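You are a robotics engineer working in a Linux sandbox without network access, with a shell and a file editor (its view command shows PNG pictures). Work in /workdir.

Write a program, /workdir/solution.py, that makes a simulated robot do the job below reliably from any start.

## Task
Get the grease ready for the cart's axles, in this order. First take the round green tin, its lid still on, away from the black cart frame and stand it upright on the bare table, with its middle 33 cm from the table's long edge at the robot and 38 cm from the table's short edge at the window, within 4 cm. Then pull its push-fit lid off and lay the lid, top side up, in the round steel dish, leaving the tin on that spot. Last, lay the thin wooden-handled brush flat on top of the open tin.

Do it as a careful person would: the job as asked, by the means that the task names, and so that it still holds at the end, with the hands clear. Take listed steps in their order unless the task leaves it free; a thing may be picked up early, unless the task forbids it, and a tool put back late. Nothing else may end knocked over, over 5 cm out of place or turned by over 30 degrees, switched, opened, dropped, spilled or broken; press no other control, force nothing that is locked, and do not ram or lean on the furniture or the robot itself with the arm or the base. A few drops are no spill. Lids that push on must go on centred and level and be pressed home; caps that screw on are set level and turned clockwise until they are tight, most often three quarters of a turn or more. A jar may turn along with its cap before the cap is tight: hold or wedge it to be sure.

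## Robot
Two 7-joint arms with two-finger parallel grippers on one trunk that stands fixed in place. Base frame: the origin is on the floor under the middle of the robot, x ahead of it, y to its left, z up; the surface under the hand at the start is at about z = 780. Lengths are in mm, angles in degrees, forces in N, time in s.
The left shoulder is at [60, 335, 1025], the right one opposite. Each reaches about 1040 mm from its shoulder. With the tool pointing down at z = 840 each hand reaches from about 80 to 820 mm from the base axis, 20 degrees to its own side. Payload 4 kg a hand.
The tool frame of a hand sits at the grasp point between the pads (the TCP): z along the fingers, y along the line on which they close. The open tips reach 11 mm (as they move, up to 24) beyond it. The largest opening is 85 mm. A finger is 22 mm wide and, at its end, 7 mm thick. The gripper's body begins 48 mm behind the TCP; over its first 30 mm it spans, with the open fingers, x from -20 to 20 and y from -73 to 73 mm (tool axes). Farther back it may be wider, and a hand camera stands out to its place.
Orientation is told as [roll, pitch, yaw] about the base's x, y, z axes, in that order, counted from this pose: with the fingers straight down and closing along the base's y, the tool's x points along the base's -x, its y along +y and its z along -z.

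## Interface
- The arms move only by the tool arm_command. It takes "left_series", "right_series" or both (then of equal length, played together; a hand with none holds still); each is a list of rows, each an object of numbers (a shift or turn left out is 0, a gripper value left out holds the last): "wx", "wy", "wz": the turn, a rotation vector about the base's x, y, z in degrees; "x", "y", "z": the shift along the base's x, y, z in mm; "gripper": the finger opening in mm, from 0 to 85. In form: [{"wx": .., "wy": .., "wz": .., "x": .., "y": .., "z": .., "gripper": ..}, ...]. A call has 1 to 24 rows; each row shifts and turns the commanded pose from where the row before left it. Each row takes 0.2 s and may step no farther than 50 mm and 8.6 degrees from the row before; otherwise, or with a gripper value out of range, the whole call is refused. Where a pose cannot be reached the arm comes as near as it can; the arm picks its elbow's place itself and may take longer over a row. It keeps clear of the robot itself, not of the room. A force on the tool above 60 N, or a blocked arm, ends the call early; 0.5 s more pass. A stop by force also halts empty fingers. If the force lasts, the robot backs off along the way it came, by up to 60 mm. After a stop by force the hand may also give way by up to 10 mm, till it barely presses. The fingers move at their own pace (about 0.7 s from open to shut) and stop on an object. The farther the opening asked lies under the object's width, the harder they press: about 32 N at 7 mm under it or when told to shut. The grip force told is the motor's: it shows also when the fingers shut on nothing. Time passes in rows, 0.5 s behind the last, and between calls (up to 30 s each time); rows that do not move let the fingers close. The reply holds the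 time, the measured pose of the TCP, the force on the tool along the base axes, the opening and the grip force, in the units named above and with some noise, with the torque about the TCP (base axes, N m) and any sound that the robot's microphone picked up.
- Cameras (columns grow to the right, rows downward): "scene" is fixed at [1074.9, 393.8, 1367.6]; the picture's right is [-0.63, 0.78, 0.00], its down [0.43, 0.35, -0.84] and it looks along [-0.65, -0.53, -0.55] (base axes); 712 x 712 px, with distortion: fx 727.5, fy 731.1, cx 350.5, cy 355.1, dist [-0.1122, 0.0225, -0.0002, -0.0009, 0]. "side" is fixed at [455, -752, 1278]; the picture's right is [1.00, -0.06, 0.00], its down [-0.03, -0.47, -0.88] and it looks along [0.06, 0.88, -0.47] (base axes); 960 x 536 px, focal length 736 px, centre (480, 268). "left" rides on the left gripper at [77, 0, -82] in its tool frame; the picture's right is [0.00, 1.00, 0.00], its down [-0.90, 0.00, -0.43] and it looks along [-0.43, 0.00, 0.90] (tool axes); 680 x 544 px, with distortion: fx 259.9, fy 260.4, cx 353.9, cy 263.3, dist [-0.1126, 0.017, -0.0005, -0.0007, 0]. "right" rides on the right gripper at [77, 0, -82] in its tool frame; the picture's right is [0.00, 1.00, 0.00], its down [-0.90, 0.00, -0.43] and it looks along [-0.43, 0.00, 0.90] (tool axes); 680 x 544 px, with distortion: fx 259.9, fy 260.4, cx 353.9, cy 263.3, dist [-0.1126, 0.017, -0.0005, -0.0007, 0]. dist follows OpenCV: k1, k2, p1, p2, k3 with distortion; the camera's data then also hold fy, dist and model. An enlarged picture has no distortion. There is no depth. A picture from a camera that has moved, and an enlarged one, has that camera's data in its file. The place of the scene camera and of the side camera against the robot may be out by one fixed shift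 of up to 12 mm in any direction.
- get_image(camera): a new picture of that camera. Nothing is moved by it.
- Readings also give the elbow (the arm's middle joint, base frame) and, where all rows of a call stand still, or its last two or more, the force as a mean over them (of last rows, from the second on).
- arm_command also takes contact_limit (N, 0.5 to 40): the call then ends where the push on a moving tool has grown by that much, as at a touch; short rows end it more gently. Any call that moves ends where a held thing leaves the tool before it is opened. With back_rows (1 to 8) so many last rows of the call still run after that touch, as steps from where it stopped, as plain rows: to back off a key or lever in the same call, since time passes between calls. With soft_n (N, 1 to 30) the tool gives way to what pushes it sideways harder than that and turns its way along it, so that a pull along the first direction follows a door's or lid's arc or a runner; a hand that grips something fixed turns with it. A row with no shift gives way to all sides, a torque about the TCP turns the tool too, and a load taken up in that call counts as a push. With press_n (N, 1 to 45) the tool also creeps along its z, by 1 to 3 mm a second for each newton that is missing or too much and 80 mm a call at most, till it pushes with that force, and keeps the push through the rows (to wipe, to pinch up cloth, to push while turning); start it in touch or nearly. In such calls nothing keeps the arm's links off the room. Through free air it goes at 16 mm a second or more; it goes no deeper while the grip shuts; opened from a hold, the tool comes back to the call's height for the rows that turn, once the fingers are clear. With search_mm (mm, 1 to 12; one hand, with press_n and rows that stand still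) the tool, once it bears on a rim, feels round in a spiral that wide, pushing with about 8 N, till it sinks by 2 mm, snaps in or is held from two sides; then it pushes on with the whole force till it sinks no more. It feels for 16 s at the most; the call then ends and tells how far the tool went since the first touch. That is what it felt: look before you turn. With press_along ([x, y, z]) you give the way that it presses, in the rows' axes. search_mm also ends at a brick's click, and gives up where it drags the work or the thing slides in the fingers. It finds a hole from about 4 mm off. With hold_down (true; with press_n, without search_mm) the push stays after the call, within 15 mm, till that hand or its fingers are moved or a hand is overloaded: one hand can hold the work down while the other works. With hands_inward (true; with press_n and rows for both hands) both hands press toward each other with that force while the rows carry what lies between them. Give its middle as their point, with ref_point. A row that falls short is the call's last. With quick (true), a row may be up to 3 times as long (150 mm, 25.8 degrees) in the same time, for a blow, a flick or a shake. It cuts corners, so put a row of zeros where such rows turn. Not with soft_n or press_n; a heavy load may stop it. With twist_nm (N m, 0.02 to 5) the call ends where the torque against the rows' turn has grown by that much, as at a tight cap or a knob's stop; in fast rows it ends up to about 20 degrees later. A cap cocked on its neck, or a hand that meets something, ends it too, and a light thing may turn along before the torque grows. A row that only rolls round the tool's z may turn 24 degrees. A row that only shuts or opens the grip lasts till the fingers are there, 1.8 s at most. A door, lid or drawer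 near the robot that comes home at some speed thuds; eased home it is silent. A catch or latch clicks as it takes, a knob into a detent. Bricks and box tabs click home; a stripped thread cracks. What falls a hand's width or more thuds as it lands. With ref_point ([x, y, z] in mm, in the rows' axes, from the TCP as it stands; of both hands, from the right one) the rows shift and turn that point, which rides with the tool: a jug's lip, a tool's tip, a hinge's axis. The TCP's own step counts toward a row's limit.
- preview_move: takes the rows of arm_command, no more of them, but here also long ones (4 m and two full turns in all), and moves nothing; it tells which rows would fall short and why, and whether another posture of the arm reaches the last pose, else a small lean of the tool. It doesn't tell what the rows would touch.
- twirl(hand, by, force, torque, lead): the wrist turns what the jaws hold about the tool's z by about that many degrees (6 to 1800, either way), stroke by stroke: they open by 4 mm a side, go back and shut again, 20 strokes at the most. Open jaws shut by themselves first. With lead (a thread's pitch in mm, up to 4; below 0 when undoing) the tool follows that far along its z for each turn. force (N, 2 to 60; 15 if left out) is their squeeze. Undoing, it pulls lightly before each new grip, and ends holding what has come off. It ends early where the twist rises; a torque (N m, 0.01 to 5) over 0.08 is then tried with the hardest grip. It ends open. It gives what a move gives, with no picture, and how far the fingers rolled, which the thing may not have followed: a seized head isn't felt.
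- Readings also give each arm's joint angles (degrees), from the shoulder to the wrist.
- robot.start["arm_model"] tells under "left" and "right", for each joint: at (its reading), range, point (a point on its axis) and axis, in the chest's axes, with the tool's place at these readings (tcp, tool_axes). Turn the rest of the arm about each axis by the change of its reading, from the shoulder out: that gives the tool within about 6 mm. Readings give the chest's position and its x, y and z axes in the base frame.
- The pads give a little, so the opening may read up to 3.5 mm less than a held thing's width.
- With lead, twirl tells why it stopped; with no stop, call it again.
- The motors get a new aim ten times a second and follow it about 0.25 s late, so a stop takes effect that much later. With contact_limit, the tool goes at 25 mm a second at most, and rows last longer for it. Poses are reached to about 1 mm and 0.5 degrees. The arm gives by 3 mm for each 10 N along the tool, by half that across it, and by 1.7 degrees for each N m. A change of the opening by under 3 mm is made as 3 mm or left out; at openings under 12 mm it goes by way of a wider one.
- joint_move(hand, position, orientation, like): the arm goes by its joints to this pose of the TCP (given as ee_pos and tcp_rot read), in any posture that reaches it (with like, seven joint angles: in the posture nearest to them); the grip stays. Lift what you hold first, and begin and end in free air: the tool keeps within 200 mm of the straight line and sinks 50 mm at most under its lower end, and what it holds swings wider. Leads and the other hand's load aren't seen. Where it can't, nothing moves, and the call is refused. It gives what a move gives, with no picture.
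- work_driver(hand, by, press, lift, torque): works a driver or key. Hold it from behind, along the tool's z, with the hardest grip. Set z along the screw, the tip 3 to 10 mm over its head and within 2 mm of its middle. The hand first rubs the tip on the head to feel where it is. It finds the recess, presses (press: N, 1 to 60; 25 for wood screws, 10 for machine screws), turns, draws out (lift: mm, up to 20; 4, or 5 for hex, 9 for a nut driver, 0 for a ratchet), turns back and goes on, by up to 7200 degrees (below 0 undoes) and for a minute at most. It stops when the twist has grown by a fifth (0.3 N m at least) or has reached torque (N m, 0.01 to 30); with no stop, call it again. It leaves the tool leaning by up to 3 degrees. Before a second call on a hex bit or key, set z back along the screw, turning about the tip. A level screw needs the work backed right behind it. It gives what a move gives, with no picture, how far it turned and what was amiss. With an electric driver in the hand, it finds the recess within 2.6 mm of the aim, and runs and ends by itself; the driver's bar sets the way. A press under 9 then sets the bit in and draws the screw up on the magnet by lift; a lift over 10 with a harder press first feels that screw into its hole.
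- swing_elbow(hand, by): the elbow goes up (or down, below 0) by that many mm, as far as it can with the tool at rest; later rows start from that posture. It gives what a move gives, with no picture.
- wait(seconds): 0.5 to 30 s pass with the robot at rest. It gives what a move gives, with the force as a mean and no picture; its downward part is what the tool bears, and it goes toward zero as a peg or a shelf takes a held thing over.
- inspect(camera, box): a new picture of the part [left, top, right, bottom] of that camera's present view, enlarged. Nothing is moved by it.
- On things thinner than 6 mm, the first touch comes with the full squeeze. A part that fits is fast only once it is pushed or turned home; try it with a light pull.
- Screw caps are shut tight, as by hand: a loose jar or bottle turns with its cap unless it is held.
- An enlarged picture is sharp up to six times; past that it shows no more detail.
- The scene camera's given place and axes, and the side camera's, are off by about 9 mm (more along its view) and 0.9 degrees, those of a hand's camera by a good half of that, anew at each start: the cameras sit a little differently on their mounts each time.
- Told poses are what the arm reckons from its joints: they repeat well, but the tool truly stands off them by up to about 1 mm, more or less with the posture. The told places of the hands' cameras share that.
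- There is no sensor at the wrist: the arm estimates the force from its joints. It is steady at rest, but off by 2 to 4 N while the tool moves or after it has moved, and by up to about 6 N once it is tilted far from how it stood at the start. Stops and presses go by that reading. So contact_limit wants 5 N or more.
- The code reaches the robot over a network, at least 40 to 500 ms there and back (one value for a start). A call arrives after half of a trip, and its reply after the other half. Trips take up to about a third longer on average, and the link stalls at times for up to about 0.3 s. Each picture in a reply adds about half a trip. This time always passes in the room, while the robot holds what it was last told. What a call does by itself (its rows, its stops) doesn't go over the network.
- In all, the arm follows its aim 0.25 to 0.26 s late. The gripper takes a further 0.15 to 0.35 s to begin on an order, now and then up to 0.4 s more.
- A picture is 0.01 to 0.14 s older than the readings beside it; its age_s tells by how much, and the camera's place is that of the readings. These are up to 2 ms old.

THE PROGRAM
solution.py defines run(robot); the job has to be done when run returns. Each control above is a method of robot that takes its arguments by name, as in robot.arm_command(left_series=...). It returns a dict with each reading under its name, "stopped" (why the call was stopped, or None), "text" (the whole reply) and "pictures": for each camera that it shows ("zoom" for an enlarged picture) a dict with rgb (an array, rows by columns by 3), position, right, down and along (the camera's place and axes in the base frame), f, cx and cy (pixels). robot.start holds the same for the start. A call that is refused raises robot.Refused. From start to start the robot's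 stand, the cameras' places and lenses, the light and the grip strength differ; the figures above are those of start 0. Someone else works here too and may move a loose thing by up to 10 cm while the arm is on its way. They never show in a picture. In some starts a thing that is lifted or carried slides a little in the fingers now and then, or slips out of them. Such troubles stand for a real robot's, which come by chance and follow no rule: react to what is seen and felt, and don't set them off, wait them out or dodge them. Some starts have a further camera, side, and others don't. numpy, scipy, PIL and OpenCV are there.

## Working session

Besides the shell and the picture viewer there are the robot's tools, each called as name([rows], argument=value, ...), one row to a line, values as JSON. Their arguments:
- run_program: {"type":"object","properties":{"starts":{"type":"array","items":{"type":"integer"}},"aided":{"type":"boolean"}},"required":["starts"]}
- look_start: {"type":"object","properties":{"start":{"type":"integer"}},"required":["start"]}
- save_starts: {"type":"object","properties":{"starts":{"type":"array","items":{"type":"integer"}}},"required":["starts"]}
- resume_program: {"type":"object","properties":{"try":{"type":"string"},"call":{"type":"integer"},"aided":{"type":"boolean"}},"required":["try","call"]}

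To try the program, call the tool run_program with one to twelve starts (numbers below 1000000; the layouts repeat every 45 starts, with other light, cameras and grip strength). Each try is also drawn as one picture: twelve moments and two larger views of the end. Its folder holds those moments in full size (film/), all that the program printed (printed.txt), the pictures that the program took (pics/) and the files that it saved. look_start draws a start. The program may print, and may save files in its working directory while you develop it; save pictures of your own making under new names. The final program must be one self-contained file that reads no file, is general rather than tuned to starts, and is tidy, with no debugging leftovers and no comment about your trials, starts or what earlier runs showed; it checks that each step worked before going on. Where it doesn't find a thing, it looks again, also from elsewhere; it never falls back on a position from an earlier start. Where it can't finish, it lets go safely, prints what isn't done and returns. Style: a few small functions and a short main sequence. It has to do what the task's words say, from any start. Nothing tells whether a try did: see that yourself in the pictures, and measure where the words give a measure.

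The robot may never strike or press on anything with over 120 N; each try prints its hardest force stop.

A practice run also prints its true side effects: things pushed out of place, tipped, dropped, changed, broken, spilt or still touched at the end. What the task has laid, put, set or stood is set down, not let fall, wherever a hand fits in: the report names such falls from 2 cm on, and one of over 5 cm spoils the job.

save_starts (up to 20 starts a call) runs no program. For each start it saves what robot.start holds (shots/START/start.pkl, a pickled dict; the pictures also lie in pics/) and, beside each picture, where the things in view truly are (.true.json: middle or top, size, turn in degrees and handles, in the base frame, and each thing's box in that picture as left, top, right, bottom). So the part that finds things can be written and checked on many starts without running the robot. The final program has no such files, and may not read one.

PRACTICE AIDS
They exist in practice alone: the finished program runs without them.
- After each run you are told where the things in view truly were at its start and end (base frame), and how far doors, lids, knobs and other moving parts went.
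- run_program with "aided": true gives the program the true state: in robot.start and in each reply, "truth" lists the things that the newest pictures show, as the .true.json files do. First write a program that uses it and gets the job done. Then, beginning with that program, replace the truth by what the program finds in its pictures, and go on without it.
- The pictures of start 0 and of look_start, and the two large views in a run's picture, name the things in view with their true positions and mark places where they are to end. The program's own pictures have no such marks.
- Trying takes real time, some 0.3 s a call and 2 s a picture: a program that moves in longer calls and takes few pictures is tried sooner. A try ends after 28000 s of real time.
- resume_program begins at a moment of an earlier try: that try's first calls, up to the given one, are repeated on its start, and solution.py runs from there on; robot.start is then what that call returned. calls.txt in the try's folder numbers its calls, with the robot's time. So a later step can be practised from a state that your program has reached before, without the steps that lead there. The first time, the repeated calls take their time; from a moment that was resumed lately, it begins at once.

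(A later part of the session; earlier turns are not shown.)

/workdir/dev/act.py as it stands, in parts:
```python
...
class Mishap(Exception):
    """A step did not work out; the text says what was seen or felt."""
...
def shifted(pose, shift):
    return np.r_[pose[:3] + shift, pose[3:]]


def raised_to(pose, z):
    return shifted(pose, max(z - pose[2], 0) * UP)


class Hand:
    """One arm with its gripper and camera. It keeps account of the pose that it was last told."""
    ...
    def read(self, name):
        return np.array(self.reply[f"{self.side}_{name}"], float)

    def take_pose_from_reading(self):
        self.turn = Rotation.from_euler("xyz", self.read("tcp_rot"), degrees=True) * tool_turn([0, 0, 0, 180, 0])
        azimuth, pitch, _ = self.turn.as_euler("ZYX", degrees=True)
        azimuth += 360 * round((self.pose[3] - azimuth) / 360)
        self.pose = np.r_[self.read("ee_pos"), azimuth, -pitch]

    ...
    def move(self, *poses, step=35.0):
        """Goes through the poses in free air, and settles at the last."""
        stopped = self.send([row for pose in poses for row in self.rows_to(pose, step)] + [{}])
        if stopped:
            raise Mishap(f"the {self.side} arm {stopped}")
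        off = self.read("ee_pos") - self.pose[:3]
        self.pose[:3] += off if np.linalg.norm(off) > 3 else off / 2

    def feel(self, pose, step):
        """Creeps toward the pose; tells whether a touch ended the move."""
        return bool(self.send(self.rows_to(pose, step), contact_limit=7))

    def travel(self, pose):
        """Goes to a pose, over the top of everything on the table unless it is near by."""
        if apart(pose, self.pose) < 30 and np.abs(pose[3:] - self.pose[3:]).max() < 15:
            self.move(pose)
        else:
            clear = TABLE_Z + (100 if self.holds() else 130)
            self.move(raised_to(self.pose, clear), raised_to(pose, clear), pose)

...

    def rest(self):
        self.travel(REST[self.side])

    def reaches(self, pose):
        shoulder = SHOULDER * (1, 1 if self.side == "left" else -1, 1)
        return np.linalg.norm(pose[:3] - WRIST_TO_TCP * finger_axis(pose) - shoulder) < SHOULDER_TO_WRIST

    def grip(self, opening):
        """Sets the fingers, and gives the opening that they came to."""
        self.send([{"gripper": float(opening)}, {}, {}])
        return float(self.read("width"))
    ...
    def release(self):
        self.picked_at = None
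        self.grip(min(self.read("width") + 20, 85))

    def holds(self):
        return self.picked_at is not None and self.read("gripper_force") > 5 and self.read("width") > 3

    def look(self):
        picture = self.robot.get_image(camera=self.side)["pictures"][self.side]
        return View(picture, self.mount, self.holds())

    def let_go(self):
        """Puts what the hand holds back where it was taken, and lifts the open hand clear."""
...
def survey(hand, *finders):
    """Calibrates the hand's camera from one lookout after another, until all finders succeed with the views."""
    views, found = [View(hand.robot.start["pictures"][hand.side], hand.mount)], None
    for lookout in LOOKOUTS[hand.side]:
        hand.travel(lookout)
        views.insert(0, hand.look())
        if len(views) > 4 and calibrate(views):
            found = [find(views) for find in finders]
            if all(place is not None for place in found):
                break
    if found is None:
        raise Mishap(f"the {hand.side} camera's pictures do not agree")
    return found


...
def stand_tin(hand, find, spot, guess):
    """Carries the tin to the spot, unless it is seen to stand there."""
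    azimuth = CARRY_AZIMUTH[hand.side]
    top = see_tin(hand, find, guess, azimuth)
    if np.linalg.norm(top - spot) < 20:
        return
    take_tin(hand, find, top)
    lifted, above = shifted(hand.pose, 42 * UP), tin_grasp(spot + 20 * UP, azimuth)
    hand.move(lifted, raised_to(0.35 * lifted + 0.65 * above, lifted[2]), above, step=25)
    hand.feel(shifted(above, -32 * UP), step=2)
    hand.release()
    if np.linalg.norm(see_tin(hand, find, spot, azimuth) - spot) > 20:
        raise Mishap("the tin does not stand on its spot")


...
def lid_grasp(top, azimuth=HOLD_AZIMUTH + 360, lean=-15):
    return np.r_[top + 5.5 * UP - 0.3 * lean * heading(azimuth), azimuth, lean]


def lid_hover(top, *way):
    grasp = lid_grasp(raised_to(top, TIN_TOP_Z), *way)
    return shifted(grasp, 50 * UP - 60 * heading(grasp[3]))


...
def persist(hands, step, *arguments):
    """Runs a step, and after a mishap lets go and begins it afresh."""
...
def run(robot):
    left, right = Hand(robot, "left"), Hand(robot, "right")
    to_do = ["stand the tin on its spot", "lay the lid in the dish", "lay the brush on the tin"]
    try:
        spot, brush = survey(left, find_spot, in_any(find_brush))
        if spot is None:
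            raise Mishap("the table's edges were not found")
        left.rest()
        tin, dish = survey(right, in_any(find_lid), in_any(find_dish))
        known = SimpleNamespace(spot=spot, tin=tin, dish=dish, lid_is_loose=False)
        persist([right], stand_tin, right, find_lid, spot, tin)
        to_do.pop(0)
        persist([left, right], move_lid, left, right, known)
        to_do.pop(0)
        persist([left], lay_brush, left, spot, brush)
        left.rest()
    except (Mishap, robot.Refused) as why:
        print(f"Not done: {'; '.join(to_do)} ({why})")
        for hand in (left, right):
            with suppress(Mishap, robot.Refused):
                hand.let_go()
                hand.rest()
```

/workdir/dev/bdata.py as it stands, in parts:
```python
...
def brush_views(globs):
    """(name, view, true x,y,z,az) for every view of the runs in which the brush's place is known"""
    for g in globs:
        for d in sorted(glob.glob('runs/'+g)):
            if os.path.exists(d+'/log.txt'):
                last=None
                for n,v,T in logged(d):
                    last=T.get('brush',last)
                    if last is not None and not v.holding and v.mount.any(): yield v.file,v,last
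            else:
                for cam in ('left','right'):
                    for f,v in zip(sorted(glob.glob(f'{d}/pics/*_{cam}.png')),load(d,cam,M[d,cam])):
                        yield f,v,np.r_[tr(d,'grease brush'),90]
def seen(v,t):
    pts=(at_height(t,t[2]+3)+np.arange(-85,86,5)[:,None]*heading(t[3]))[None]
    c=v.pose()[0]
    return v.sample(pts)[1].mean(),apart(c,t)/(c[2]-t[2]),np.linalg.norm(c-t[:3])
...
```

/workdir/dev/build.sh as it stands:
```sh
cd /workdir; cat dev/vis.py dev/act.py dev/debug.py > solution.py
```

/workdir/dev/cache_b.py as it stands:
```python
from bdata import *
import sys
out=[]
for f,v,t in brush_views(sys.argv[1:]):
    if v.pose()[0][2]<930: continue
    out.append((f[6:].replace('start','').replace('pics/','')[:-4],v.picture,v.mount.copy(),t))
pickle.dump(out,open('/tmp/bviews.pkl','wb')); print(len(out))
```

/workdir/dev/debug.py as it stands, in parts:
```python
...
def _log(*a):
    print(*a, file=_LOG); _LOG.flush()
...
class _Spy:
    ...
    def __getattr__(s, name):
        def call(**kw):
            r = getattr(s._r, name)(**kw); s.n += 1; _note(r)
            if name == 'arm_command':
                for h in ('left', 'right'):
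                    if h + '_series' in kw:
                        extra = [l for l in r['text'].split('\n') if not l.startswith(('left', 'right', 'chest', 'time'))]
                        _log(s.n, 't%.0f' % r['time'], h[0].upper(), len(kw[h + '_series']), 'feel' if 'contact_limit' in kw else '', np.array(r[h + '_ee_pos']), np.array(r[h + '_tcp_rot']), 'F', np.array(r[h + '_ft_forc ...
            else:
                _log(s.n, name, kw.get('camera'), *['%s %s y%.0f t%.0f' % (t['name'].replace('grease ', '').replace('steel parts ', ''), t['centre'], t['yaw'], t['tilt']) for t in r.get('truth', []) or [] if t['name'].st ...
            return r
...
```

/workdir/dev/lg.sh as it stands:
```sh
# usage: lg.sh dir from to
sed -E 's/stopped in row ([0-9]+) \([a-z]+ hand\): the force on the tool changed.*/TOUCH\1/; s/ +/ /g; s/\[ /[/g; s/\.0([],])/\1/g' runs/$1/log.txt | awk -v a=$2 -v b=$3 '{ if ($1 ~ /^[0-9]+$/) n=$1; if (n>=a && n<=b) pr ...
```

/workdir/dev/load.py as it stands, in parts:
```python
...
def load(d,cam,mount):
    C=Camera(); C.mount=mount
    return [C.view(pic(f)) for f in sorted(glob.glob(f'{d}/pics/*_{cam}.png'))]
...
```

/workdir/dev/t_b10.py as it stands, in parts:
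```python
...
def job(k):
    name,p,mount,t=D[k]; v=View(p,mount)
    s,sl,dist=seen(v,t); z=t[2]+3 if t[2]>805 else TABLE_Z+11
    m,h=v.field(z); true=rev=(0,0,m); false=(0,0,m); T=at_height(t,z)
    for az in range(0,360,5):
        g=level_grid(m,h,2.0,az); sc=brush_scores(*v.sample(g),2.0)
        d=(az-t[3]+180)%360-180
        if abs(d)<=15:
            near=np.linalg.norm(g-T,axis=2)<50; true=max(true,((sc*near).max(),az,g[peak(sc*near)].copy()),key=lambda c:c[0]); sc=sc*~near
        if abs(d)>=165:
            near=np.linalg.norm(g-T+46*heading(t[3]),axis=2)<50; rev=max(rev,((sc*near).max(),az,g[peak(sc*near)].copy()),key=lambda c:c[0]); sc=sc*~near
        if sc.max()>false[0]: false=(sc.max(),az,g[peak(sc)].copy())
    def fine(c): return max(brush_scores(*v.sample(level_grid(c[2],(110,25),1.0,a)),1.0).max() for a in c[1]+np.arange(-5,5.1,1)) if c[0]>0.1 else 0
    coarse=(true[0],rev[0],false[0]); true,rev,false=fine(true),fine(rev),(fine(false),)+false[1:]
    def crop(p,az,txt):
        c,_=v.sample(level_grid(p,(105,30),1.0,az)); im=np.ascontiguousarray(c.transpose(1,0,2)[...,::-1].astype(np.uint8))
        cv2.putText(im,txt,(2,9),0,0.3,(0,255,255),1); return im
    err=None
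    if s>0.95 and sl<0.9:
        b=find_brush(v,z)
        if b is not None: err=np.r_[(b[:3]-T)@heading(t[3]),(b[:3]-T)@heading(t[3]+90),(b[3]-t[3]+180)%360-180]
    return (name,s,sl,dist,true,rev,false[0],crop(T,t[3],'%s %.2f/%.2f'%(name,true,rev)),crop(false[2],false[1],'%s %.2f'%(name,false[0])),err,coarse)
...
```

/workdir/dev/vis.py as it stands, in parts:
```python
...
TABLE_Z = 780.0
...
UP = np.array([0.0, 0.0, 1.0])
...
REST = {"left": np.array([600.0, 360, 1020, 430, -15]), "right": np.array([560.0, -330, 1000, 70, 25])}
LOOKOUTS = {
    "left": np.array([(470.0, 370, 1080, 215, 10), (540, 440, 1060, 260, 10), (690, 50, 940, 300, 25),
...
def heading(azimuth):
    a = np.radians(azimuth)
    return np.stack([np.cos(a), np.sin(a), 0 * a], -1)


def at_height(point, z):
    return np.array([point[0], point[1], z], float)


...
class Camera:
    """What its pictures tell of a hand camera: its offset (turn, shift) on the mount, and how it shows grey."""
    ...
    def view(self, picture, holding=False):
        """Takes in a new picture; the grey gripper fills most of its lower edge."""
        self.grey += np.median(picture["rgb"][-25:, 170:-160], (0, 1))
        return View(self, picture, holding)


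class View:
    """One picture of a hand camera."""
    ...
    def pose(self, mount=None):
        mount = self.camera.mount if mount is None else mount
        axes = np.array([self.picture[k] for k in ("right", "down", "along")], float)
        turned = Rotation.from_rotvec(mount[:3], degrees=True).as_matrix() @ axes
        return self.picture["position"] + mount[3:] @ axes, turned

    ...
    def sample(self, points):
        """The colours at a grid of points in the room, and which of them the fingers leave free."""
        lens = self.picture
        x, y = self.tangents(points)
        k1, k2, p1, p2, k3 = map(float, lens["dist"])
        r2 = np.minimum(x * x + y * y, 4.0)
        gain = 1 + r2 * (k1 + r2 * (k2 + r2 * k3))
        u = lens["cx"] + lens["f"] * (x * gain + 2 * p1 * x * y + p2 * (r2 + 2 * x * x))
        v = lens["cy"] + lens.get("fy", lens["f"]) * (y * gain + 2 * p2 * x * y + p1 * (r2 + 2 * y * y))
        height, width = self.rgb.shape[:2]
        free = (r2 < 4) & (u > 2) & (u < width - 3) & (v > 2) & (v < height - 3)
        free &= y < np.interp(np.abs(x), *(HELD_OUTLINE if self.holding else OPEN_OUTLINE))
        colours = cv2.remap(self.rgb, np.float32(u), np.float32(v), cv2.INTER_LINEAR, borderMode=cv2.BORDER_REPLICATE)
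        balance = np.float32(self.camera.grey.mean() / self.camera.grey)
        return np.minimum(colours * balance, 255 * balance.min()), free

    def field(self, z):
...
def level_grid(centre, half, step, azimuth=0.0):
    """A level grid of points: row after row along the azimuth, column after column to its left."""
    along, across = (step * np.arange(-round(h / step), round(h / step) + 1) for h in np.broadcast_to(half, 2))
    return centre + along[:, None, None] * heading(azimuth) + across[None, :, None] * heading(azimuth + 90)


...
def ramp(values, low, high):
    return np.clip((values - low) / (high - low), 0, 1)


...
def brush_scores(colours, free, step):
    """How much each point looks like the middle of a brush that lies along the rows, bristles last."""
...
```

```bash
cd /workdir && export OMP_NUM_THREADS=1 OPENBLAS_NUM_THREADS=1 && sed -i 's/v\.mount\.any()/v.camera.mount.any()/' dev/bdata.py && sed -i 's/v\.mount\.copy()/v.camera/' dev/cache_b.py && sed -i 's/v=View(p,mount)/v=View(mount,p,False)/' dev/t_b10.py && (for w in dish lid open; do timeout 250 python dev/t_all2.py $w '011*' '013*' '014*' | cut -c1-150 | head -24; done)
```

```text
dish well visible 48 found 48 scores [79.4 83.1 86.8 89.2]
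 err mean [-0.7 -0.8 -0.4] max [3.3 5.0 8.0]
  off 013_start0/pics/014_right.png 0.89 vis 1.00 slant 0.30 [-2.2 -1.5  0.0]
  off 014_start19/pics/068_left.png 0.91 vis 0.86 slant 0.22 [-3.3 -5.0 -4.0]
  off 014_start22/pics/069_left.png 0.94 vis 0.92 slant 0.23 [-0.4 -3.0  0.0]
  off 014_start24/pics/070_left.png 0.92 vis 0.92 slant 0.25 [-2.6 -4.7 -8.0]
 false 0 of 357 ; best score where unseen [55.4 55.5 55.6 59.7 61.4]
lid well visible 117 found 117 scores [90.5 93.7 96.0 97.2]
 err mean [ 0.0 -0.1 -0.8] max [3.1 3.6 6.0]
  off 011_start11/pics/019_right.png 0.96 vis 1.00 slant 0.46 [3.1 3.6 6.0]
  off 013_start0/pics/014_right.png 0.97 vis 1.00 slant 0.34 [-2.5  0.5  1.2]
  off 013_start11/pics/019_right.png 0.96 vis 1.00 slant 0.46 [1.7 3.2 3.7]
  off 013_start19/pics/019_right.png 0.96 vis 1.00 slant 0.33 [ 0.6 -2.3 -3.7]
  off 014_start19/pics/019_right.png 0.97 vis 1.00 slant 0.33 [ 0.3 -2.1 -3.1]
  off 014_start20/pics/095_right.png 0.98 vis 1.00 slant 0.40 [-1.4 -3.0  3.5]
  off 014_start22/pics/022_right.png 0.93 vis 1.00 slant 0.45 [-0.6 -2.2  3.2]
  off 014_start23/pics/022_right.png 0.96 vis 1.00 slant 0.41 [-0.9 -2.5  3.3]
  off 014_start24/pics/019_right.png 0.95 vis 1.00 slant 0.34 [-1.8 -2.5 -3.8]
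  off 014_start24/pics/022_right.png 0.95 vis 1.00 slant 0.30 [-1.1  0.3 -3.6]
 false 3 of 273 ; best score where unseen [34.4 50.0 50.8 61.3 63.7]
  false 011_start5/pics/007_left.png 0.79 vis 0.86 slant 1.63 [ 540.1 -260.5  878.5]
  false 013_start5/pics/007_left.png 0.67 vis 0.42 slant 1.86 [ 500.4 -325.1  797.0]
  false 014_start20/pics/113_right.png 0.90 vis 0.86 slant 1.24 [648.3  75.7 846.2]
open well visible 43 found 43 scores [70.8 75.0 83.4 95.9]
 err mean [-0.1 -0.2  0.0] max [4.0 4.8 0.0]
  off 014_start21/pics/073_left.png 0.98 vis 1.00 slant 0.12 [ 2.5 -0.4  0.0]
  off 014_start24/pics/082_left.png 0.97 vis 1.00 slant 0.14 [4.0 1.0 0.0]
  off 014_start24/pics/108_left.png 0.75 vis 1.00 slant 0.36 [ 0.6 -4.8  0.0]
 false 0 of 357 ; best score where unseen [58.1 59.0 59.2 59.4 60.0]
```

```bash
cd /workdir && export OMP_NUM_THREADS=1 OPENBLAS_NUM_THREADS=1 && timeout 100 python dev/cache_b.py '008*' '011*' '012*' '013*' '014*' && timeout 460 python dev/t_b10.py
```

```text
486
```

```bash
cd /workdir && pgrep -af "python dev" ; grep -n "class Camera" -A 10 dev/vis.py; grep -n "mount" dev/act.py; ls -la /tmp/bviews.pkl
```

```text
49:class Camera:
50-    """What its pictures tell of a hand camera: its offset (turn, shift) on the mount, and how it shows grey."""
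51-
52-    def __init__(self):
53-        self.mount, self.grey = np.zeros(6), np.full(3, 20.0)
54-
55-    def view(self, picture, holding=False):
56-        """Takes in a new picture; the grey gripper fills most of its lower edge."""
57-        self.grey += np.median(picture["rgb"][-25:, 170:-160], (0, 1))
58-        return View(self, picture, holding)
59-
31:        self.mount = np.zeros(6)
117:        return View(picture, self.mount, self.holds())
163:    views, found = [View(hand.robot.start["pictures"][hand.side], hand.mount)], None
-rw-r--r-- 1 agent agent 539621789 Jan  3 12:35 /tmp/bviews.pkl
```

```bash
cd /workdir && export OMP_NUM_THREADS=1 OPENBLAS_NUM_THREADS=1 && python - <<'EOF'
s=open('dev/act.py').read()
s=s.replace("        self.mount = np.zeros(6)\n        self.picked_at = None\n","        self.camera, self.picked_at = Camera(), None\n")
s=s.replace('''        picture = self.robot.get_image(camera=self.side)["pictures"][self.side]
        return View(picture, self.mount, self.holds())
''','''        return self.camera.view(self.robot.get_image(camera=self.side)["pictures"][self.side], self.holds())
''')
s=s.replace('[View(hand.robot.start["pictures"][hand.side], hand.mount)]','[hand.camera.view(hand.robot.start["pictures"][hand.side])]')
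s=s.replace('''        off = self.read("ee_pos") - self.pose[:3]
        self.pose[:3] += off if np.linalg.norm(off) > 3 else off / 2
''','''        off = self.read("ee_pos") - self.pose[:3]
        self.pose[:3] += off / 2
        if np.linalg.norm(off) > 3:
            self.take_pose_from_reading()
''')
s=s.replace('''    def rest(self):
        self.travel(REST[self.side])
''','''    def rest(self):
        """Goes out of the way, and into a posture that leaves all joints room to turn."""
        self.travel(REST[self.side])
        if np.abs(self.read("joint angles") - REST_JOINTS[self.side]).max() > 60:
            with suppress(self.robot.Refused):
                self.reply = self.robot.joint_move(hand=self.side, position=self.read("ee_pos").tolist(),
                                                   orientation=self.read("tcp_rot").tolist(),
                                                   like=REST_JOINTS[self.side])
            self.take_pose_from_reading()
''')
s=s.replace('''        raise Mishap(f"the {hand.side} camera's pictures do not agree")
    return found''','''        raise Mishap(f"the {hand.side} camera's pictures do not agree")
    hand.rest()
    return found''')
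s=s.replace('''            raise Mishap("the table's edges were not found")
        left.rest()
''','''            raise Mishap("the table's edges were not found")
''')
s=s.replace('''    hand.feel(shifted(above, -32 * UP), step=2)
    hand.release()''','''    if not hand.feel(shifted(above, -32 * UP), step=2):
        raise Mishap("the tin did not meet the table")
    hand.release()''')
s=s.replace('''    return shifted(grasp, 50 * UP - 60 * heading(grasp[3]))''','''    return shifted(grasp, 50 * UP - (55 + 0.8 * grasp[4]) * heading(grasp[3]))''')
open('dev/act.py','w').write(s)
s=open('dev/vis.py').read()
s=s.replace('''LOOKOUTS = {''','''REST_JOINTS = {"left": [7, 42, 40, 58, -36, 98, -44], "right": [-40, 31, -40, 86, -5, 62, 78]}
LOOKOUTS = {''',1)
open('dev/vis.py','w').write(s)
s=open('dev/debug.py').read()
s=s.replace("'w', r[h + '_width']","'J', np.array(r[h + '_joint angles']).astype(int), 'w', r[h + '_width']")
open('dev/debug.py','w').write(s)
s=open('dev/lg.sh').read()
s=s.replace("sed -E '","sed -E \"${J:-s/ J \\[[^]]*\\]//}\" runs/$1/log.txt | sed -E '").replace("/g' runs/$1/log.txt","/g'")
open('dev/lg.sh','w').write(s)
import sys,pickle; sys.path.insert(0,'dev')
from bdata import *
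D=pickle.load(open('/tmp/bviews.pkl','rb'))
keep=[]
for k,(name,p,cam,t) in enumerate(D):
    s,sl,dist=seen(View(cam,p,False),t)
    if (s>0.95 and sl<0.9 and (k%2==0 or '23' in name[:6])) or k%9==0: keep.append(D[k])
pickle.dump(keep,open('/tmp/bv2.pkl','wb')); print(len(keep))
EOF
cat dev/lg.sh; sh dev/build.sh; python -c "import ast;ast.parse(open('solution.py').read())"; timeout 520 python dev/t_b10.py /tmp/bv2.pkl
```

```text
120
# usage: lg.sh dir from to
sed -E "${J:-s/ J \[[^]]*\]//}" runs/$1/log.txt | sed -E 's/stopped in row ([0-9]+) \([a-z]+ hand\): the force on the tool changed.*/TOUCH\1/; s/ +/ /g; s/\[ /[/g; s/\.0([],])/\1/g' | awk -v a=$2 -v b=$3 '{ if ($1 ~ /^[0-9]+$/) n=$1; if (n>=a && n<=b) print }' | cut -c1-${4:-170}
120 views; well seen 85 true [0.25 0.38 0.53 0.63 0.67] margin over reversed [0.13 0.21 0.27 0.33 0.35 0.35 0.36 0.36]
coarse true [0.28 0.36 0.53 0.62 0.66] margin rev [0.16 0.21 0.21 0.24 0.26 0.31] margin false [-0.00  0.01  0.02  0.02  0.14  0.17]
near [0.33 0.44 0.54 0.60 0.61 0.64 0.64 0.64 0.65 0.66 0.67 0.69] false [0.24 0.24 0.24 0.24 0.24 0.26 0.27 0.27 0.28 0.29] rev [0.25 0.25 0.26 0.26 0.27 0.29]
near 33 of 34 err mean [-0.59  0.20 -0.18] max [4.69 7.02 4.50]
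far 47 of 51 err mean [ 1.37  0.00 -1.09] max [19.92  4.83  4.50]
```

View /workdir/t1.png

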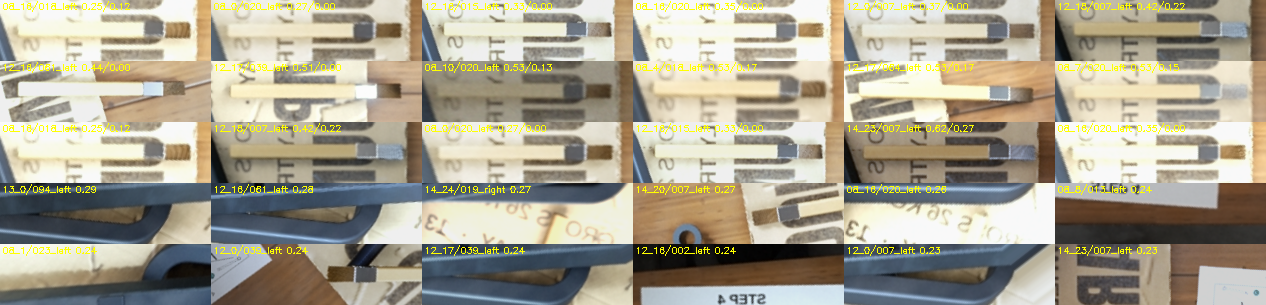

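```bash
cd /workdir && export OMP_NUM_THREADS=1 OPENBLAS_NUM_THREADS=1 && cat > dev/t_b11.py <<'EOF'
from bdata import *
import copy
np.set_printoptions(precision=2,suppress=True,linewidth=220,floatmode='fixed')
D=pickle.load(open('/tmp/bviews.pkl','rb')); R=[];N=[]
for name,p,cam,t in D:
    raw=copy.copy(cam); raw.grey=np.ones(3); v=View(raw,p,False)
    s,sl,dist=seen(v,t)
    if not(s>0.95 and sl<0.9): continue
    z=t[2]+3 if t[2]>805 else TABLE_Z+11
    b=np.float32(cam.grey.mean()/cam.grey); r=np.zeros(4)
    for a in t[3]+np.arange(-4,4.1,2):
        c,f=v.sample(level_grid(at_height(t,z),(110,25),1.0,a))
        w=ramp(c.max(2,keepdims=True),255,225)
        r=np.maximum(r,[brush_scores(x,f,1.0).max() for x in (c,c*b,np.minimum(c*b,255*b.min()),c*b**0.7)])
    R.append(r); N.append((name,b))
R=np.array(R); print(len(R)); print(np.percentile(R,[0,1,2,5,10,50],axis=0))
for k in np.argsort(R.min(1))[:10]: print(N[k],R[k])
EOF
cd dev && cd .. && timeout 500 python dev/t_b11.py
```

```text
144
[[0.26 0.25 0.22 0.26]
 [0.31 0.29 0.25 0.31]
 [0.36 0.35 0.28 0.36]
 [0.44 0.43 0.39 0.44]
 [0.54 0.54 0.52 0.54]
 [0.66 0.66 0.66 0.67]]
('12_17/066_left', array([0.99, 1.02, 0.99], dtype=float32)) [0.43 0.43 0.22 0.43]
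('08_16/018_left', array([0.98, 1.00, 1.02], dtype=float32)) [0.26 0.25 0.24 0.26]
('08_0/020_left', array([0.96, 0.99, 1.06], dtype=float32)) [0.27 0.27 0.27 0.27]
('12_16/007_left', array([0.94, 1.00, 1.07], dtype=float32)) [0.67 0.61 0.28 0.67]
('08_16/020_left', array([0.98, 1.00, 1.02], dtype=float32)) [0.36 0.32 0.34 0.36]
('12_16/015_left', array([0.94, 1.00, 1.07], dtype=float32)) [0.62 0.62 0.33 0.62]
('12_16/061_left', array([0.94, 1.00, 1.07], dtype=float32)) [0.56 0.35 0.44 0.48]
('12_0/007_left', array([0.94, 0.99, 1.09], dtype=float32)) [0.36 0.36 0.36 0.36]
('08_16/007_right', array([0.95, 0.99, 1.06], dtype=float32)) [0.38 0.38 0.38 0.38]
('12_18/007_left', array([0.96, 1.01, 1.03], dtype=float32)) [0.42 0.42 0.42 0.42]
```

```bash
cd /workdir && export OMP_NUM_THREADS=1 OPENBLAS_NUM_THREADS=1 && python - <<'EOF'
s=open('dev/vis.py').read()
s=s.replace('''        balance = np.float32(self.camera.grey.mean() / self.camera.grey)
        return np.minimum(colours * balance, 255 * balance.min()), free
''','''        return colours * np.float32(self.camera.grey.mean() / self.camera.grey) ** 0.8, free
''')
open('dev/vis.py','w').write(s)
EOF
timeout 300 python dev/t_all2.py dish '014*' | cut -c1-150 | head; sh dev/build.sh
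```

```text
dish well visible 25 found 25 scores [79.4 85.0 87.5 89.4]
 err mean [-0.8 -1.4 -0.7] max [3.3 5.0 8.0]
  off 014_start19/pics/068_left.png 0.91 vis 0.86 slant 0.22 [-3.3 -5.0 -4.0]
  off 014_start22/pics/069_left.png 0.94 vis 0.92 slant 0.23 [-0.4 -3.0  0.0]
  off 014_start24/pics/070_left.png 0.92 vis 0.92 slant 0.25 [-2.6 -4.7 -8.0]
 false 0 of 182 ; best score where unseen [46.1 47.0 53.7 59.7 61.4]
```

run_program(starts=[20,23,25,27], aided=true)

```text
start 20: the program ran to its end; ended at 163 s after 81 calls; force stops 0; side effects: none; picture: runs/017_start20/film.png
truly, at the start (base frame, mm): grease tin middle [523.0, -289.0, 844.0], turned 90.0 degrees; assembly table right end top [660.0, 140.0, 780.0], turned 90.0 degrees; grease brush middle [770.0, -119.0, 792.0], turned 90.0 degrees; wheel fitting sheet middle [465.0, 135.0, 780.0], its own corners [[583.0, 1.0, 780.0], [563.0, 284.0, 780.0], [347.0, 269.0, 780.0], [367.0, -14.0, 780.0]], 100% lying open; grease tin lid middle [523.0, -289.0, 859.0], turned 90.0 degrees; steel parts dish middle [440.0, -130.0, 809.0], turned 90.0 degrees; lock nut middle [563.0, -218.0, 849.0], turned 90.0 degrees; lock nut middle [383.0, -542.0, 849.0], turned 90.0 degrees
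truly, at the end (base frame, mm): grease tin middle [660.0, 136.0, 798.0], turned 89.0 degrees; assembly table right end top [660.0, 140.0, 780.0], turned 90.0 degrees; grease brush middle [661.0, 135.0, 819.0], turned 110.0 degrees; lock nut middle [563.0, -218.0, 849.0], turned 90.0 degrees; tow handle middle [812.0, 400.0, 793.0], turned 90.0 degrees; instruction leaflet middle [616.0, -468.0, 797.0], its own corners [[681.0, -634.0, 790.0], [757.0, -361.0, 788.0], [551.0, -302.0, 806.0], [475.0, -576.0, 801.0]], 100% lying open; rear axle assembly middle [668.0, -471.0, 798.0], turned 80.0 degrees; grease tin lid middle [437.0, -136.0, 807.0], turned 87.0 degrees; steel parts dish middle [440.0, -130.0, 809.0], turned 90.0 degrees; lock nut middle [383.0, -542.0, 849.0], turned 90.0 degrees; wheel fitting sheet middle [465.0, 135.0, 780.0], its own corners [[583.0, 1.0, 780.0], [563.0, 284.0, 780.0], [347.0, 269.0, 780.0], [367.0, -14.0, 780.0]], 100% lying open; rubber mallet middle [950.0, 245.0, 809.0], turned -177.0 degrees; cart chassis middle [773.0, -549.0, 857.0], turned 90.0 degrees; flattened carton middle [718.0, -665.0, 784.0], turned 90.0 degrees; left rear strut middle [874.0, 119.0, 785.0], turned 123.0 degrees

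start 23: the program ran to its end; ended at 173 s after 86 calls; force stops 0; side effects: none; picture: runs/017_start23/film.png
truly, at the start (base frame, mm): grease tin middle [573.0, -239.0, 844.0], turned 90.0 degrees; assembly table right end top [710.0, 190.0, 780.0], turned 90.0 degrees; grease brush middle [820.0, -69.0, 792.0], turned 90.0 degrees; grease tin lid middle [573.0, -239.0, 859.0], turned 90.0 degrees; lock nut middle [613.0, -168.0, 849.0], turned 90.0 degrees; steel parts dish middle [490.0, -80.0, 809.0], turned 90.0 degrees; lock nut middle [433.0, -492.0, 849.0], turned 90.0 degrees; wheel fitting sheet middle [515.0, 185.0, 780.0], its own corners [[633.0, 51.0, 780.0], [613.0, 334.0, 780.0], [397.0, 319.0, 780.0], [417.0, 36.0, 780.0]], 100% lying open; instruction leaflet middle [666.0, -418.0, 797.0], its own corners [[731.0, -584.0, 790.0], [807.0, -311.0, 788.0], [601.0, -252.0, 806.0], [525.0, -526.0, 801.0]], 100% lying open; rear axle assembly middle [718.0, -421.0, 798.0], turned 80.0 degrees
truly, at the end (base frame, mm): grease tin middle [709.0, 197.0, 798.0], turned 89.0 degrees; assembly table right end top [710.0, 190.0, 780.0], turned 90.0 degrees; grease brush middle [708.0, 199.0, 819.0], turned 111.0 degrees; lock nut middle [613.0, -168.0, 849.0], turned 90.0 degrees; instruction leaflet middle [666.0, -418.0, 797.0], its own corners [[731.0, -584.0, 790.0], [807.0, -311.0, 788.0], [601.0, -252.0, 806.0], [525.0, -526.0, 801.0]], 100% lying open; lock nut middle [433.0, -492.0, 849.0], turned 90.0 degrees; rear axle assembly middle [718.0, -421.0, 798.0], turned 80.0 degrees; tow handle middle [862.0, 450.0, 793.0], turned 90.0 degrees; wheel fitting sheet middle [515.0, 185.0, 780.0], its own corners [[633.0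, 51.0, 780.0], [613.0, 334.0, 780.0], [397.0, 319.0, 780.0], [417.0, 36.0, 780.0]], 100% lying open; grease tin lid middle [489.0, -82.0, 807.0], turned 87.0 degrees; steel parts dish middle [490.0, -80.0, 809.0], turned 90.0 degrees; rubber mallet middle [1000.0, 295.0, 809.0], turned -177.0 degrees; cart chassis middle [823.0, -499.0, 857.0], turned 90.0 degrees; flattened carton middle [768.0, -615.0, 784.0], turned 90.0 degrees; left rear strut middle [924.0, 169.0, 785.0], turned 123.0 degrees

start 25: the program ran to its end; ended at 193 s after 106 calls; force stops 0; side effects: none; picture: runs/017_start25/film.png
truly, at the start (base frame, mm): grease tin middle [523.0, -289.0, 844.0], turned 90.0 degrees; assembly table right end top [660.0, 140.0, 780.0], turned 90.0 degrees; grease brush middle [770.0, -119.0, 792.0], turned 90.0 degrees; grease tin lid middle [523.0, -289.0, 859.0], turned 90.0 degrees; lock nut middle [563.0, -218.0, 849.0], turned 90.0 degrees; lock nut middle [383.0, -542.0, 849.0], turned 90.0 degrees; steel parts dish middle [440.0, -130.0, 809.0], turned 90.0 degrees; wheel fitting sheet middle [465.0, 135.0, 780.0], its own corners [[583.0, 1.0, 780.0], [563.0, 284.0, 780.0], [347.0, 269.0, 780.0], [367.0, -14.0, 780.0]], 100% lying open; instruction leaflet middle [616.0, -468.0, 797.0], its own corners [[681.0, -634.0, 790.0], [757.0, -361.0, 788.0], [551.0, -302.0, 806.0], [475.0, -576.0, 801.0]], 100% lying open; rear axle assembly middle [668.0, -471.0, 798.0], turned 80.0 degrees
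truly, at the end (base frame, mm): grease tin middle [658.0, 144.0, 798.0], turned 88.0 degrees; assembly table right end top [660.0, 140.0, 780.0], turned 90.0 degrees; grease brush middle [659.0, 143.0, 819.0], turned 111.0 degrees; lock nut middle [563.0, -218.0, 849.0], turned 90.0 degrees; tow handle middle [812.0, 400.0, 793.0], turned 90.0 degrees; instruction leaflet middle [616.0, -468.0, 797.0], its own corners [[681.0, -634.0, 790.0], [757.0, -361.0, 788.0], [551.0, -302.0, 806.0], [475.0, -576.0, 801.0]], 100% lying open; rear axle assembly middle [668.0, -471.0, 798.0], turned 80.0 degrees; grease tin lid middle [439.0, -133.0, 807.0], turned 85.0 degrees; steel parts dish middle [440.0, -130.0, 809.0], turned 90.0 degrees; lock nut middle [383.0, -542.0, 849.0], turned 90.0 degrees; wheel fitting sheet middle [465.0, 135.0, 780.0], its own corners [[583.0, 1.0, 780.0], [563.0, 284.0, 780.0], [347.0, 269.0, 780.0], [367.0, -14.0, 780.0]], 100% lying open; rubber mallet middle [950.0, 245.0, 809.0], turned -177.0 degrees; cart chassis middle [773.0, -549.0, 857.0], turned 90.0 degrees; flattened carton middle [718.0, -665.0, 784.0], turned 90.0 degrees; left rear strut middle [874.0, 119.0, 785.0], turned 123.0 degrees
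Trying again: the right arm stopped in row 6 (right hand): the held thing left the tool; the commanded pose is now the measured one

start 27: the program ran to its end; ended at 165 s after 83 calls; force stops 0; side effects: none; picture: runs/017_start27/film.png
truly, at the start (base frame, mm): grease tin middle [523.0, -189.0, 844.0], turned 90.0 degrees; assembly table right end top [660.0, 240.0, 780.0], turned 90.0 degrees; grease brush middle [770.0, -19.0, 792.0], turned 90.0 degrees; grease tin lid middle [523.0, -189.0, 859.0], turned 90.0 degrees; lock nut middle [562.0, -118.0, 849.0], turned 90.0 degrees; steel parts dish middle [440.0, -30.0, 809.0], turned 90.0 degrees; wheel fitting sheet middle [465.0, 235.0, 780.0], its own corners [[583.0, 101.0, 780.0], [563.0, 384.0, 780.0], [347.0, 369.0, 780.0], [367.0, 86.0, 780.0]], 100% lying open; lock nut middle [383.0, -442.0, 849.0], turned 90.0 degrees; instruction leaflet middle [616.0, -368.0, 797.0], its own corners [[681.0, -534.0, 790.0], [757.0, -261.0, 788.0], [551.0, -202.0, 806.0], [475.0, -476.0, 801.0]], 100% lying open; rear axle assembly middle [668.0, -371.0, 798.0], turned 80.0 degrees
truly, at the end (base frame, mm): grease tin middle [662.0, 238.0, 798.0], turned 89.0 degrees; assembly table right end top [660.0, 240.0, 780.0], turned 90.0 degrees; grease brush middle [662.0, 238.0, 819.0], turned 110.0 degrees; instruction leaflet middle [616.0, -368.0, 797.0], its own corners [[681.0, -534.0, 790.0], [757.0, -261.0, 788.0], [551.0, -202.0, 806.0], [475.0, -476.0, 801.0]], 100% lying open; rear axle assembly middle [668.0, -371.0, 798.0], turned 80.0 degrees; lock nut middle [383.0, -442.0, 849.0], turned 90.0 degrees; lock nut middle [562.0, -118.0, 849.0], turned 90.0 degrees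; tow handle middle [812.0, 500.0, 793.0], turned 90.0 degrees; wheel fitting sheet middle [465.0, 235.0, 780.0], its own corners [[583.0, 101.0, 780.0], [563.0, 384.0, 780.0], [347.0, 369.0, 780.0], [367.0, 86.0, 780.0]], 100% lying open; cart chassis middle [773.0, -449.0, 857.0], turned 90.0 degrees; rubber mallet middle [950.0, 345.0, 809.0], turned -177.0 degrees; flattened carton middle [718.0, -565.0, 784.0], turned 90.0 degrees; grease tin lid middle [441.0, -32.0, 807.0], turned 85.0 degrees; steel parts dish middle [440.0, -30.0, 809.0], turned 90.0 degrees; left rear strut middle [874.0, 219.0, 785.0], turned 123.0 degrees; right rear strut middle [894.0, 134.0, 785.0], turned -122.0 degrees
```

```bash
cd /workdir && sh dev/lg.sh 017_start25 18 62 165
```

```text
18 t39 R 6 [559.4 -330.3 999.7] [-0.2 25. -110.2] F [-0.4 -0.4 -1.7] w 85.1 0.0
19 t41 R 7 [521.4 -288.7 901.7] [0.1 34.9 -109.9] F [0.6 -0.5 0.3] w 85.1 0.0
20 get_image right tin [523, -289, 844] y90 t0 brush [770, -119, 792] y90 t0 tin lid [523, -289, 859] y90 t0 dish [440, -130, 809] y90 t0
 find_lid [522.2 -289.6 863.2] ['0.96'] 0.7s
21 t42 R 2 [522. -289.9 903.2] [0.1 34.9 -109.8] F [0.9 -0.1 0.5] w 85.1 0.0
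22 t45 R 10 feel [522.3 -289.5 858.1] [0. 34.9 -109.8] F [0.1 -2.1 0.2] w 85.1 0.1
23 t47 R 3 [522.3 -289.8 858.5] [0. 34.9 -109.9] F [0.1 -2.6 1.1] w 74.2 31.9
24 t48 R 22 [549.7 -201.1 900.3] [0. 34.8 -109.9] F [0.1 -1.1 -0.3] w 54.4 0.1 stopped in row 6 (right hand): the held thing left the tool; the commanded pose is now
25 t50 R 2 [548.9 -201.2 900.3] [0. 34.9 -109.8] F [0.2 -0.6 0.6] w 54.1 0.1
26 t51 R 3 [549.9 -201.4 900.4] [0.1 34.9 -109.8] F [-0.1 -0.8 0.2] w 73.9 0.0
27 t52 R 1 [549.4 -201.1 910.1] [0. 34.9 -109.9] F [-1.3 -0.4 -0.8] w 74.2 0.2
28 t54 R 3 [549.5 -201. 910.1] [0.1 34.9 -109.8] F [-1.3 -0.2 -0.9] w 85.1 0.0
29 t56 R 8 [560. -330.4 1000.4] [0.2 24.9 -110. ] F [-0.4 0.1 1. ] w 85.1 0.0
30 t58 R 7 [522.7 -288.8 901.4] [0.1 35.1 -109.8] F [-0.1 -0.7 1.3] w 85.1 0.1
31 get_image right tin [533, -255, 844] y87 t0 brush [770, -119, 792] y90 t0 tin lid [533, -255, 859] y87 t0 dish [440, -130, 809] y90 t0
 find_lid [532.5 -254.7 862.3] ['0.95'] 0.7s
32 t60 R 5 [532.3 -255. 902.1] [0.1 35. -109.8] F [0.8 -0.8 0.4] w 85.1 0.0
33 get_image right tin [533, -255, 844] y87 t0 brush [770, -119, 792] y90 t0 tin lid [533, -255, 859] y87 t0 dish [440, -130, 809] y90 t0
 find_lid [533. -255.2 863.3] ['0.95'] 0.6s
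34 t62 R 2 [533.3 -254.9 903. ] [0.1 35. -109.8] F [-0.1 -0.7 0.1] w 85.1 0.1
35 t64 R 9 feel [533. -255.1 858.1] [0.1 35. -109.8] F [-1.2 0.5 1.3] w 85.1 0.0
36 t66 R 3 [532.7 -255.5 858.2] [0.1 35. -109.8] F [-1.3 0.1 1.5] w 73.9 31.8
37 t71 R 21 [656.7 144.9 831. ] [0.1 35. -109.8] F [-0.2 0.4 -1.3] w 73.9 32.1
38 t74 R 16 feel [657.7 145. 812.3] [0.1 35.1 -109.8] F [-0.7 0.3 0.6] w 73.6 31.6 TOUCH14
39 t76 R 3 [656.6 144.9 812. ] [0.1 35.1 -109.8] F [-0.7 0.4 0.4] w 85.1 0.1
40 t77 R 3 [655.5 143.3 856.6] [0. 35. -110.3] F [-0.8 -1.3 -0.4] w 85.1 0.1
41 get_image right tin [657, 145, 798] y87 t0 brush [770, -119, 792] y90 t0 tin lid [657, 145, 813] y87 t0 dish [440, -130, 809] y90 t0
 find_lid [656.3 145.4 816.7] ['0.99'] 0.4s
42 t78 R 2 [655.1 143.5 867.4] [0.1 35. -110.3] F [-0.8 -0.4 0.3] w 85.1 0.1
43 get_image right tin [657, 145, 798] y87 t0 brush [770, -119, 792] y90 t0 tin lid [657, 145, 813] y87 t0 dish [440, -130, 809] y90 t0
 find_lid [656.4 145.4 816.9] ['0.99'] 0.0s
44 t80 R 6 [635. 87.8 843.2] [-0.1 65. -110.3] F [-0.5 -0.6 -0.1] w 85.1 0.0
45 t83 R 9 feel [635.7 88.1 801.3] [-0.2 65. -110.4] F [-1.5 -1.3 0.9] w 85.1 0.0
46 get_image right tin [657, 145, 798] y87 t0 brush [770, -119, 792] y90 t0 tin lid [657, 145, 813] y87 t0 dish [440, -130, 809] y90 t0
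47 t85 R 7 [650.9 130. 797.2] [-0.3 65. -110.4] F [0.3 -0.4 0.5] w 85.1 0.0
48 t87 R 3 [650.9 129.8 797.1] [-0.3 65. -110.4] F [0.4 -0.4 0.4] w 69.4 32.1
49 t89 L 9 [680.9 213.9 928.4] [-0.1 -14.9 -109.8] F [-1.3 0.2 1.4] w 85.1 0.0
50 t90 L 4 [660.2 156.6 851.4] [-0.1 -14.9 -109.9] F [0.1 0.1 1.1] w 85.1 0.1
51 t92 L 6 feel [657.9 149.9 822.5] [-0.1 -14.9 -109.8] F [-0.8 -1.5 1.8] w 85.1 0.1
52 t94 L 3 [658. 149.8 822.9] [0. -14.9 -109.8] F [0.1 -1. 2.4] w 73.9 31.9
53 t95 L 1 [657.9 150.1 823. ] [0. -14.9 -109.8] F [0.6 -0.6 -3.1] w 73.9 31.8
53 t95 R 1 [650.7 130.1 797.1] [-0.3 65.1 -110.4] F [-0.7 -0.6 2.9] w 69.4 31.8
54 t96 L 1 [658.4 150.3 823.3] [0. -14.8 -109.7] F [1. 0.1 -6. ] w 73.9 31.8
54 t96 R 1 [651. 130.5 797.4] [-0.1 65.4 -110.3] F [-1. -1.3 5.9] w 69.4 32.1
55 t96 L 1 [658.3 150.4 824.1] [-0.1 -14.8 -109.6] F [3.1 -0.7 -9.9] w 73.9 31.6
55 t96 R 1 [651.4 130.7 797.6] [0.5 65.7 -109.9] F [-2.2 -1.2 10.1] w 69.4 32.1
56 t97 L 1 [658.1 150.4 824.1] [-0.3 -14.6 -109.5] F [2.9 0.9 -13.5] w 73.6 32.2
56 t97 R 1 [651.3 131. 797.3] [0.9 65.9 -109.4] F [-3.2 -0.9 14.5] w 69.4 32.3
57 t98 L 1 [659.9 147.9 839.9] [0.7 -15. -110.1] F [-1. -2.4 5.5] w 73.6 31.6 heard: pop
57 t98 R 1 [651.4 130.9 796.6] [0.1 65.8 -110.1] F [-2.4 -0.8 16.4] w 69.1 31.6 heard: pop
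58 t99 R 2 [651. 129.4 797. ] [0. 65.1 -110.2] F [0.1 1.3 0.7] w 69.1 31.7
59 t101 L 7 [685.3 224.7 857.6] [-0.9 -14.8 -109.6] F [-1.2 -1.8 1.3] w 73.6 32.0
60 t102 R 3 [650.7 129.5 797. ] [-0.1 65. -110.3] F [-0.9 0.3 0.7] w 69.1 32.4
61 t104 R 3 [650.7 129.5 797.1] [-0.1 65. -110.2] F [-0.8 1.1 0.4] w 85.1 0.0
62 t106 R 5 [632.1 78.2 800.4] [0. 65.1 -110.2] F [-0.2 0.5 0.3] w 85.1 0.0
```

```bash
cd /workdir && grep calibrate runs/017_start25/log.txt && cat > dev/drop.py <<'EOF'


def _drops(robot):
    left, right = Hand(robot, "left"), Hand(robot, "right")
    left.pose[3] = left.pose[3] % 360 + 360; right.pose[3] %= 360
    left.camera.mount[:], right.camera.mount[:] = MOUNTS
    spot = np.array([657, 145, 817.])
    known = SimpleNamespace(spot=spot, tin=spot, dish=np.array([440, -130, 830.]), lid_is_loose=True)
    left.picked_at = lid_grasp(spot)
    right.rest()
    real_lay = lay_lid
    for place in PLACES:
        _log('0 DROP', place)
        pose = lid_grasp(np.array(place, float), *left.picked_at[3:])
        left.travel(pose)
        left.release()
        left.let_go(); left.rest()
        if place is not PLACES[-1]:
            globals()['lay_lid'] = lambda *a: None
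        else:
            globals()['lay_lid'] = real_lay
        persist([left, right], move_lid, left, right, known)
        if not left.holds():
            _log('0 already in dish'); break
        left.move(raised_to(left.pose, 880))
def run(robot):
    try: _drops(_Spy(robot))
    except Mishap as e: print('FAILED', e)
EOF
python - <<'EOF'
import re
m=re.findall(r'array\((\[.*?\])\)',open('/workdir/runs/017_start25/log.txt').read())
open('/workdir/dev/drop_cfg.py','w').write(f"\nMOUNTS = {m[0]}, {m[1]}\nPLACES = [(660, 147, 835), (668, 165, 835), (670, 200, 850), (560, 30, 875), (490, -70, 875)]\n")
EOF
cat dev/vis.py dev/act.py dev/debug.py dev/drop_cfg.py dev/drop.py > solution.py
```

```text
    calibrate (True, array([-0.1,  0.6,  0.2,  4.6,  5.2,  2.7])) [] 0.8s
    calibrate (True, array([ 0.1, -0.5,  0.4, -1.9, -3.1, -2.4])) [] 1.1s
```

resume_program(try="017_start25", call=62, aided=true)

```text
start 25: the program ran to its end; ended at 630 s after 294 calls; force stops 0; side effects: grease lid is still touched; picture: runs/018_start25/film.png
truly, at the start (base frame, mm): grease tin middle [523.0, -289.0, 844.0], turned 90.0 degrees; assembly table right end top [660.0, 140.0, 780.0], turned 90.0 degrees; grease brush middle [770.0, -119.0, 792.0], turned 90.0 degrees; grease tin lid middle [523.0, -289.0, 859.0], turned 90.0 degrees; lock nut middle [563.0, -218.0, 849.0], turned 90.0 degrees; lock nut middle [383.0, -542.0, 849.0], turned 90.0 degrees; steel parts dish middle [440.0, -130.0, 809.0], turned 90.0 degrees; wheel fitting sheet middle [465.0, 135.0, 780.0], its own corners [[583.0, 1.0, 780.0], [563.0, 284.0, 780.0], [347.0, 269.0, 780.0], [367.0, -14.0, 780.0]], 100% lying open; instruction leaflet middle [616.0, -468.0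, 797.0], its own corners [[681.0, -634.0, 790.0], [757.0, -361.0, 788.0], [551.0, -302.0, 806.0], [475.0, -576.0, 801.0]], 100% lying open; rear axle assembly middle [668.0, -471.0, 798.0], turned 80.0 degrees
truly, at the end (base frame, mm): grease tin middle [657.0, 145.0, 798.0], turned 87.0 degrees; assembly table right end top [660.0, 140.0, 780.0], turned 90.0 degrees; grease brush middle [770.0, -119.0, 792.0], turned 90.0 degrees; grease tin lid middle [437.0, -134.0, 834.0], turned 100.0 degrees; steel parts dish middle [432.0, -137.0, 809.0], turned 90.0 degrees; lock nut middle [563.0, -218.0, 849.0], turned 90.0 degrees; instruction leaflet middle [616.0, -468.0, 797.0], its own corners [[681.0, -634.0, 790.0], [757.0, -361.0, 788.0], [551.0, -302.0, 806.0], [475.0, -576.0, 801.0]], 100% lying open; rear axle assembly middle [668.0, -471.0, 798.0], turned 80.0 degrees; wheel fitting sheet middle [465.0, 135.0, 780.0], its own corners [[583.0, 1.0, 780.0], [563.0, 284.0, 780.0], [347.0, 269.0, 780.0], [367.0, -14.0, 780.0]], 100% lying open; lock nut middle [383.0, -542.0, 849.0], turned 90.0 degrees; cart chassis middle [773.0, -549.0, 857.0], turned 90.0 degrees; flattened carton middle [718.0, -665.0, 784.0], turned 90.0 degrees
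Trying again: the lid is not in the dish
Trying again: the lid was not caught: the fingers stopped at 58 mm
Trying again: the lid is not in the dish
Trying again: the lid is not in the dish
FAILED the lid is not in the dish
```

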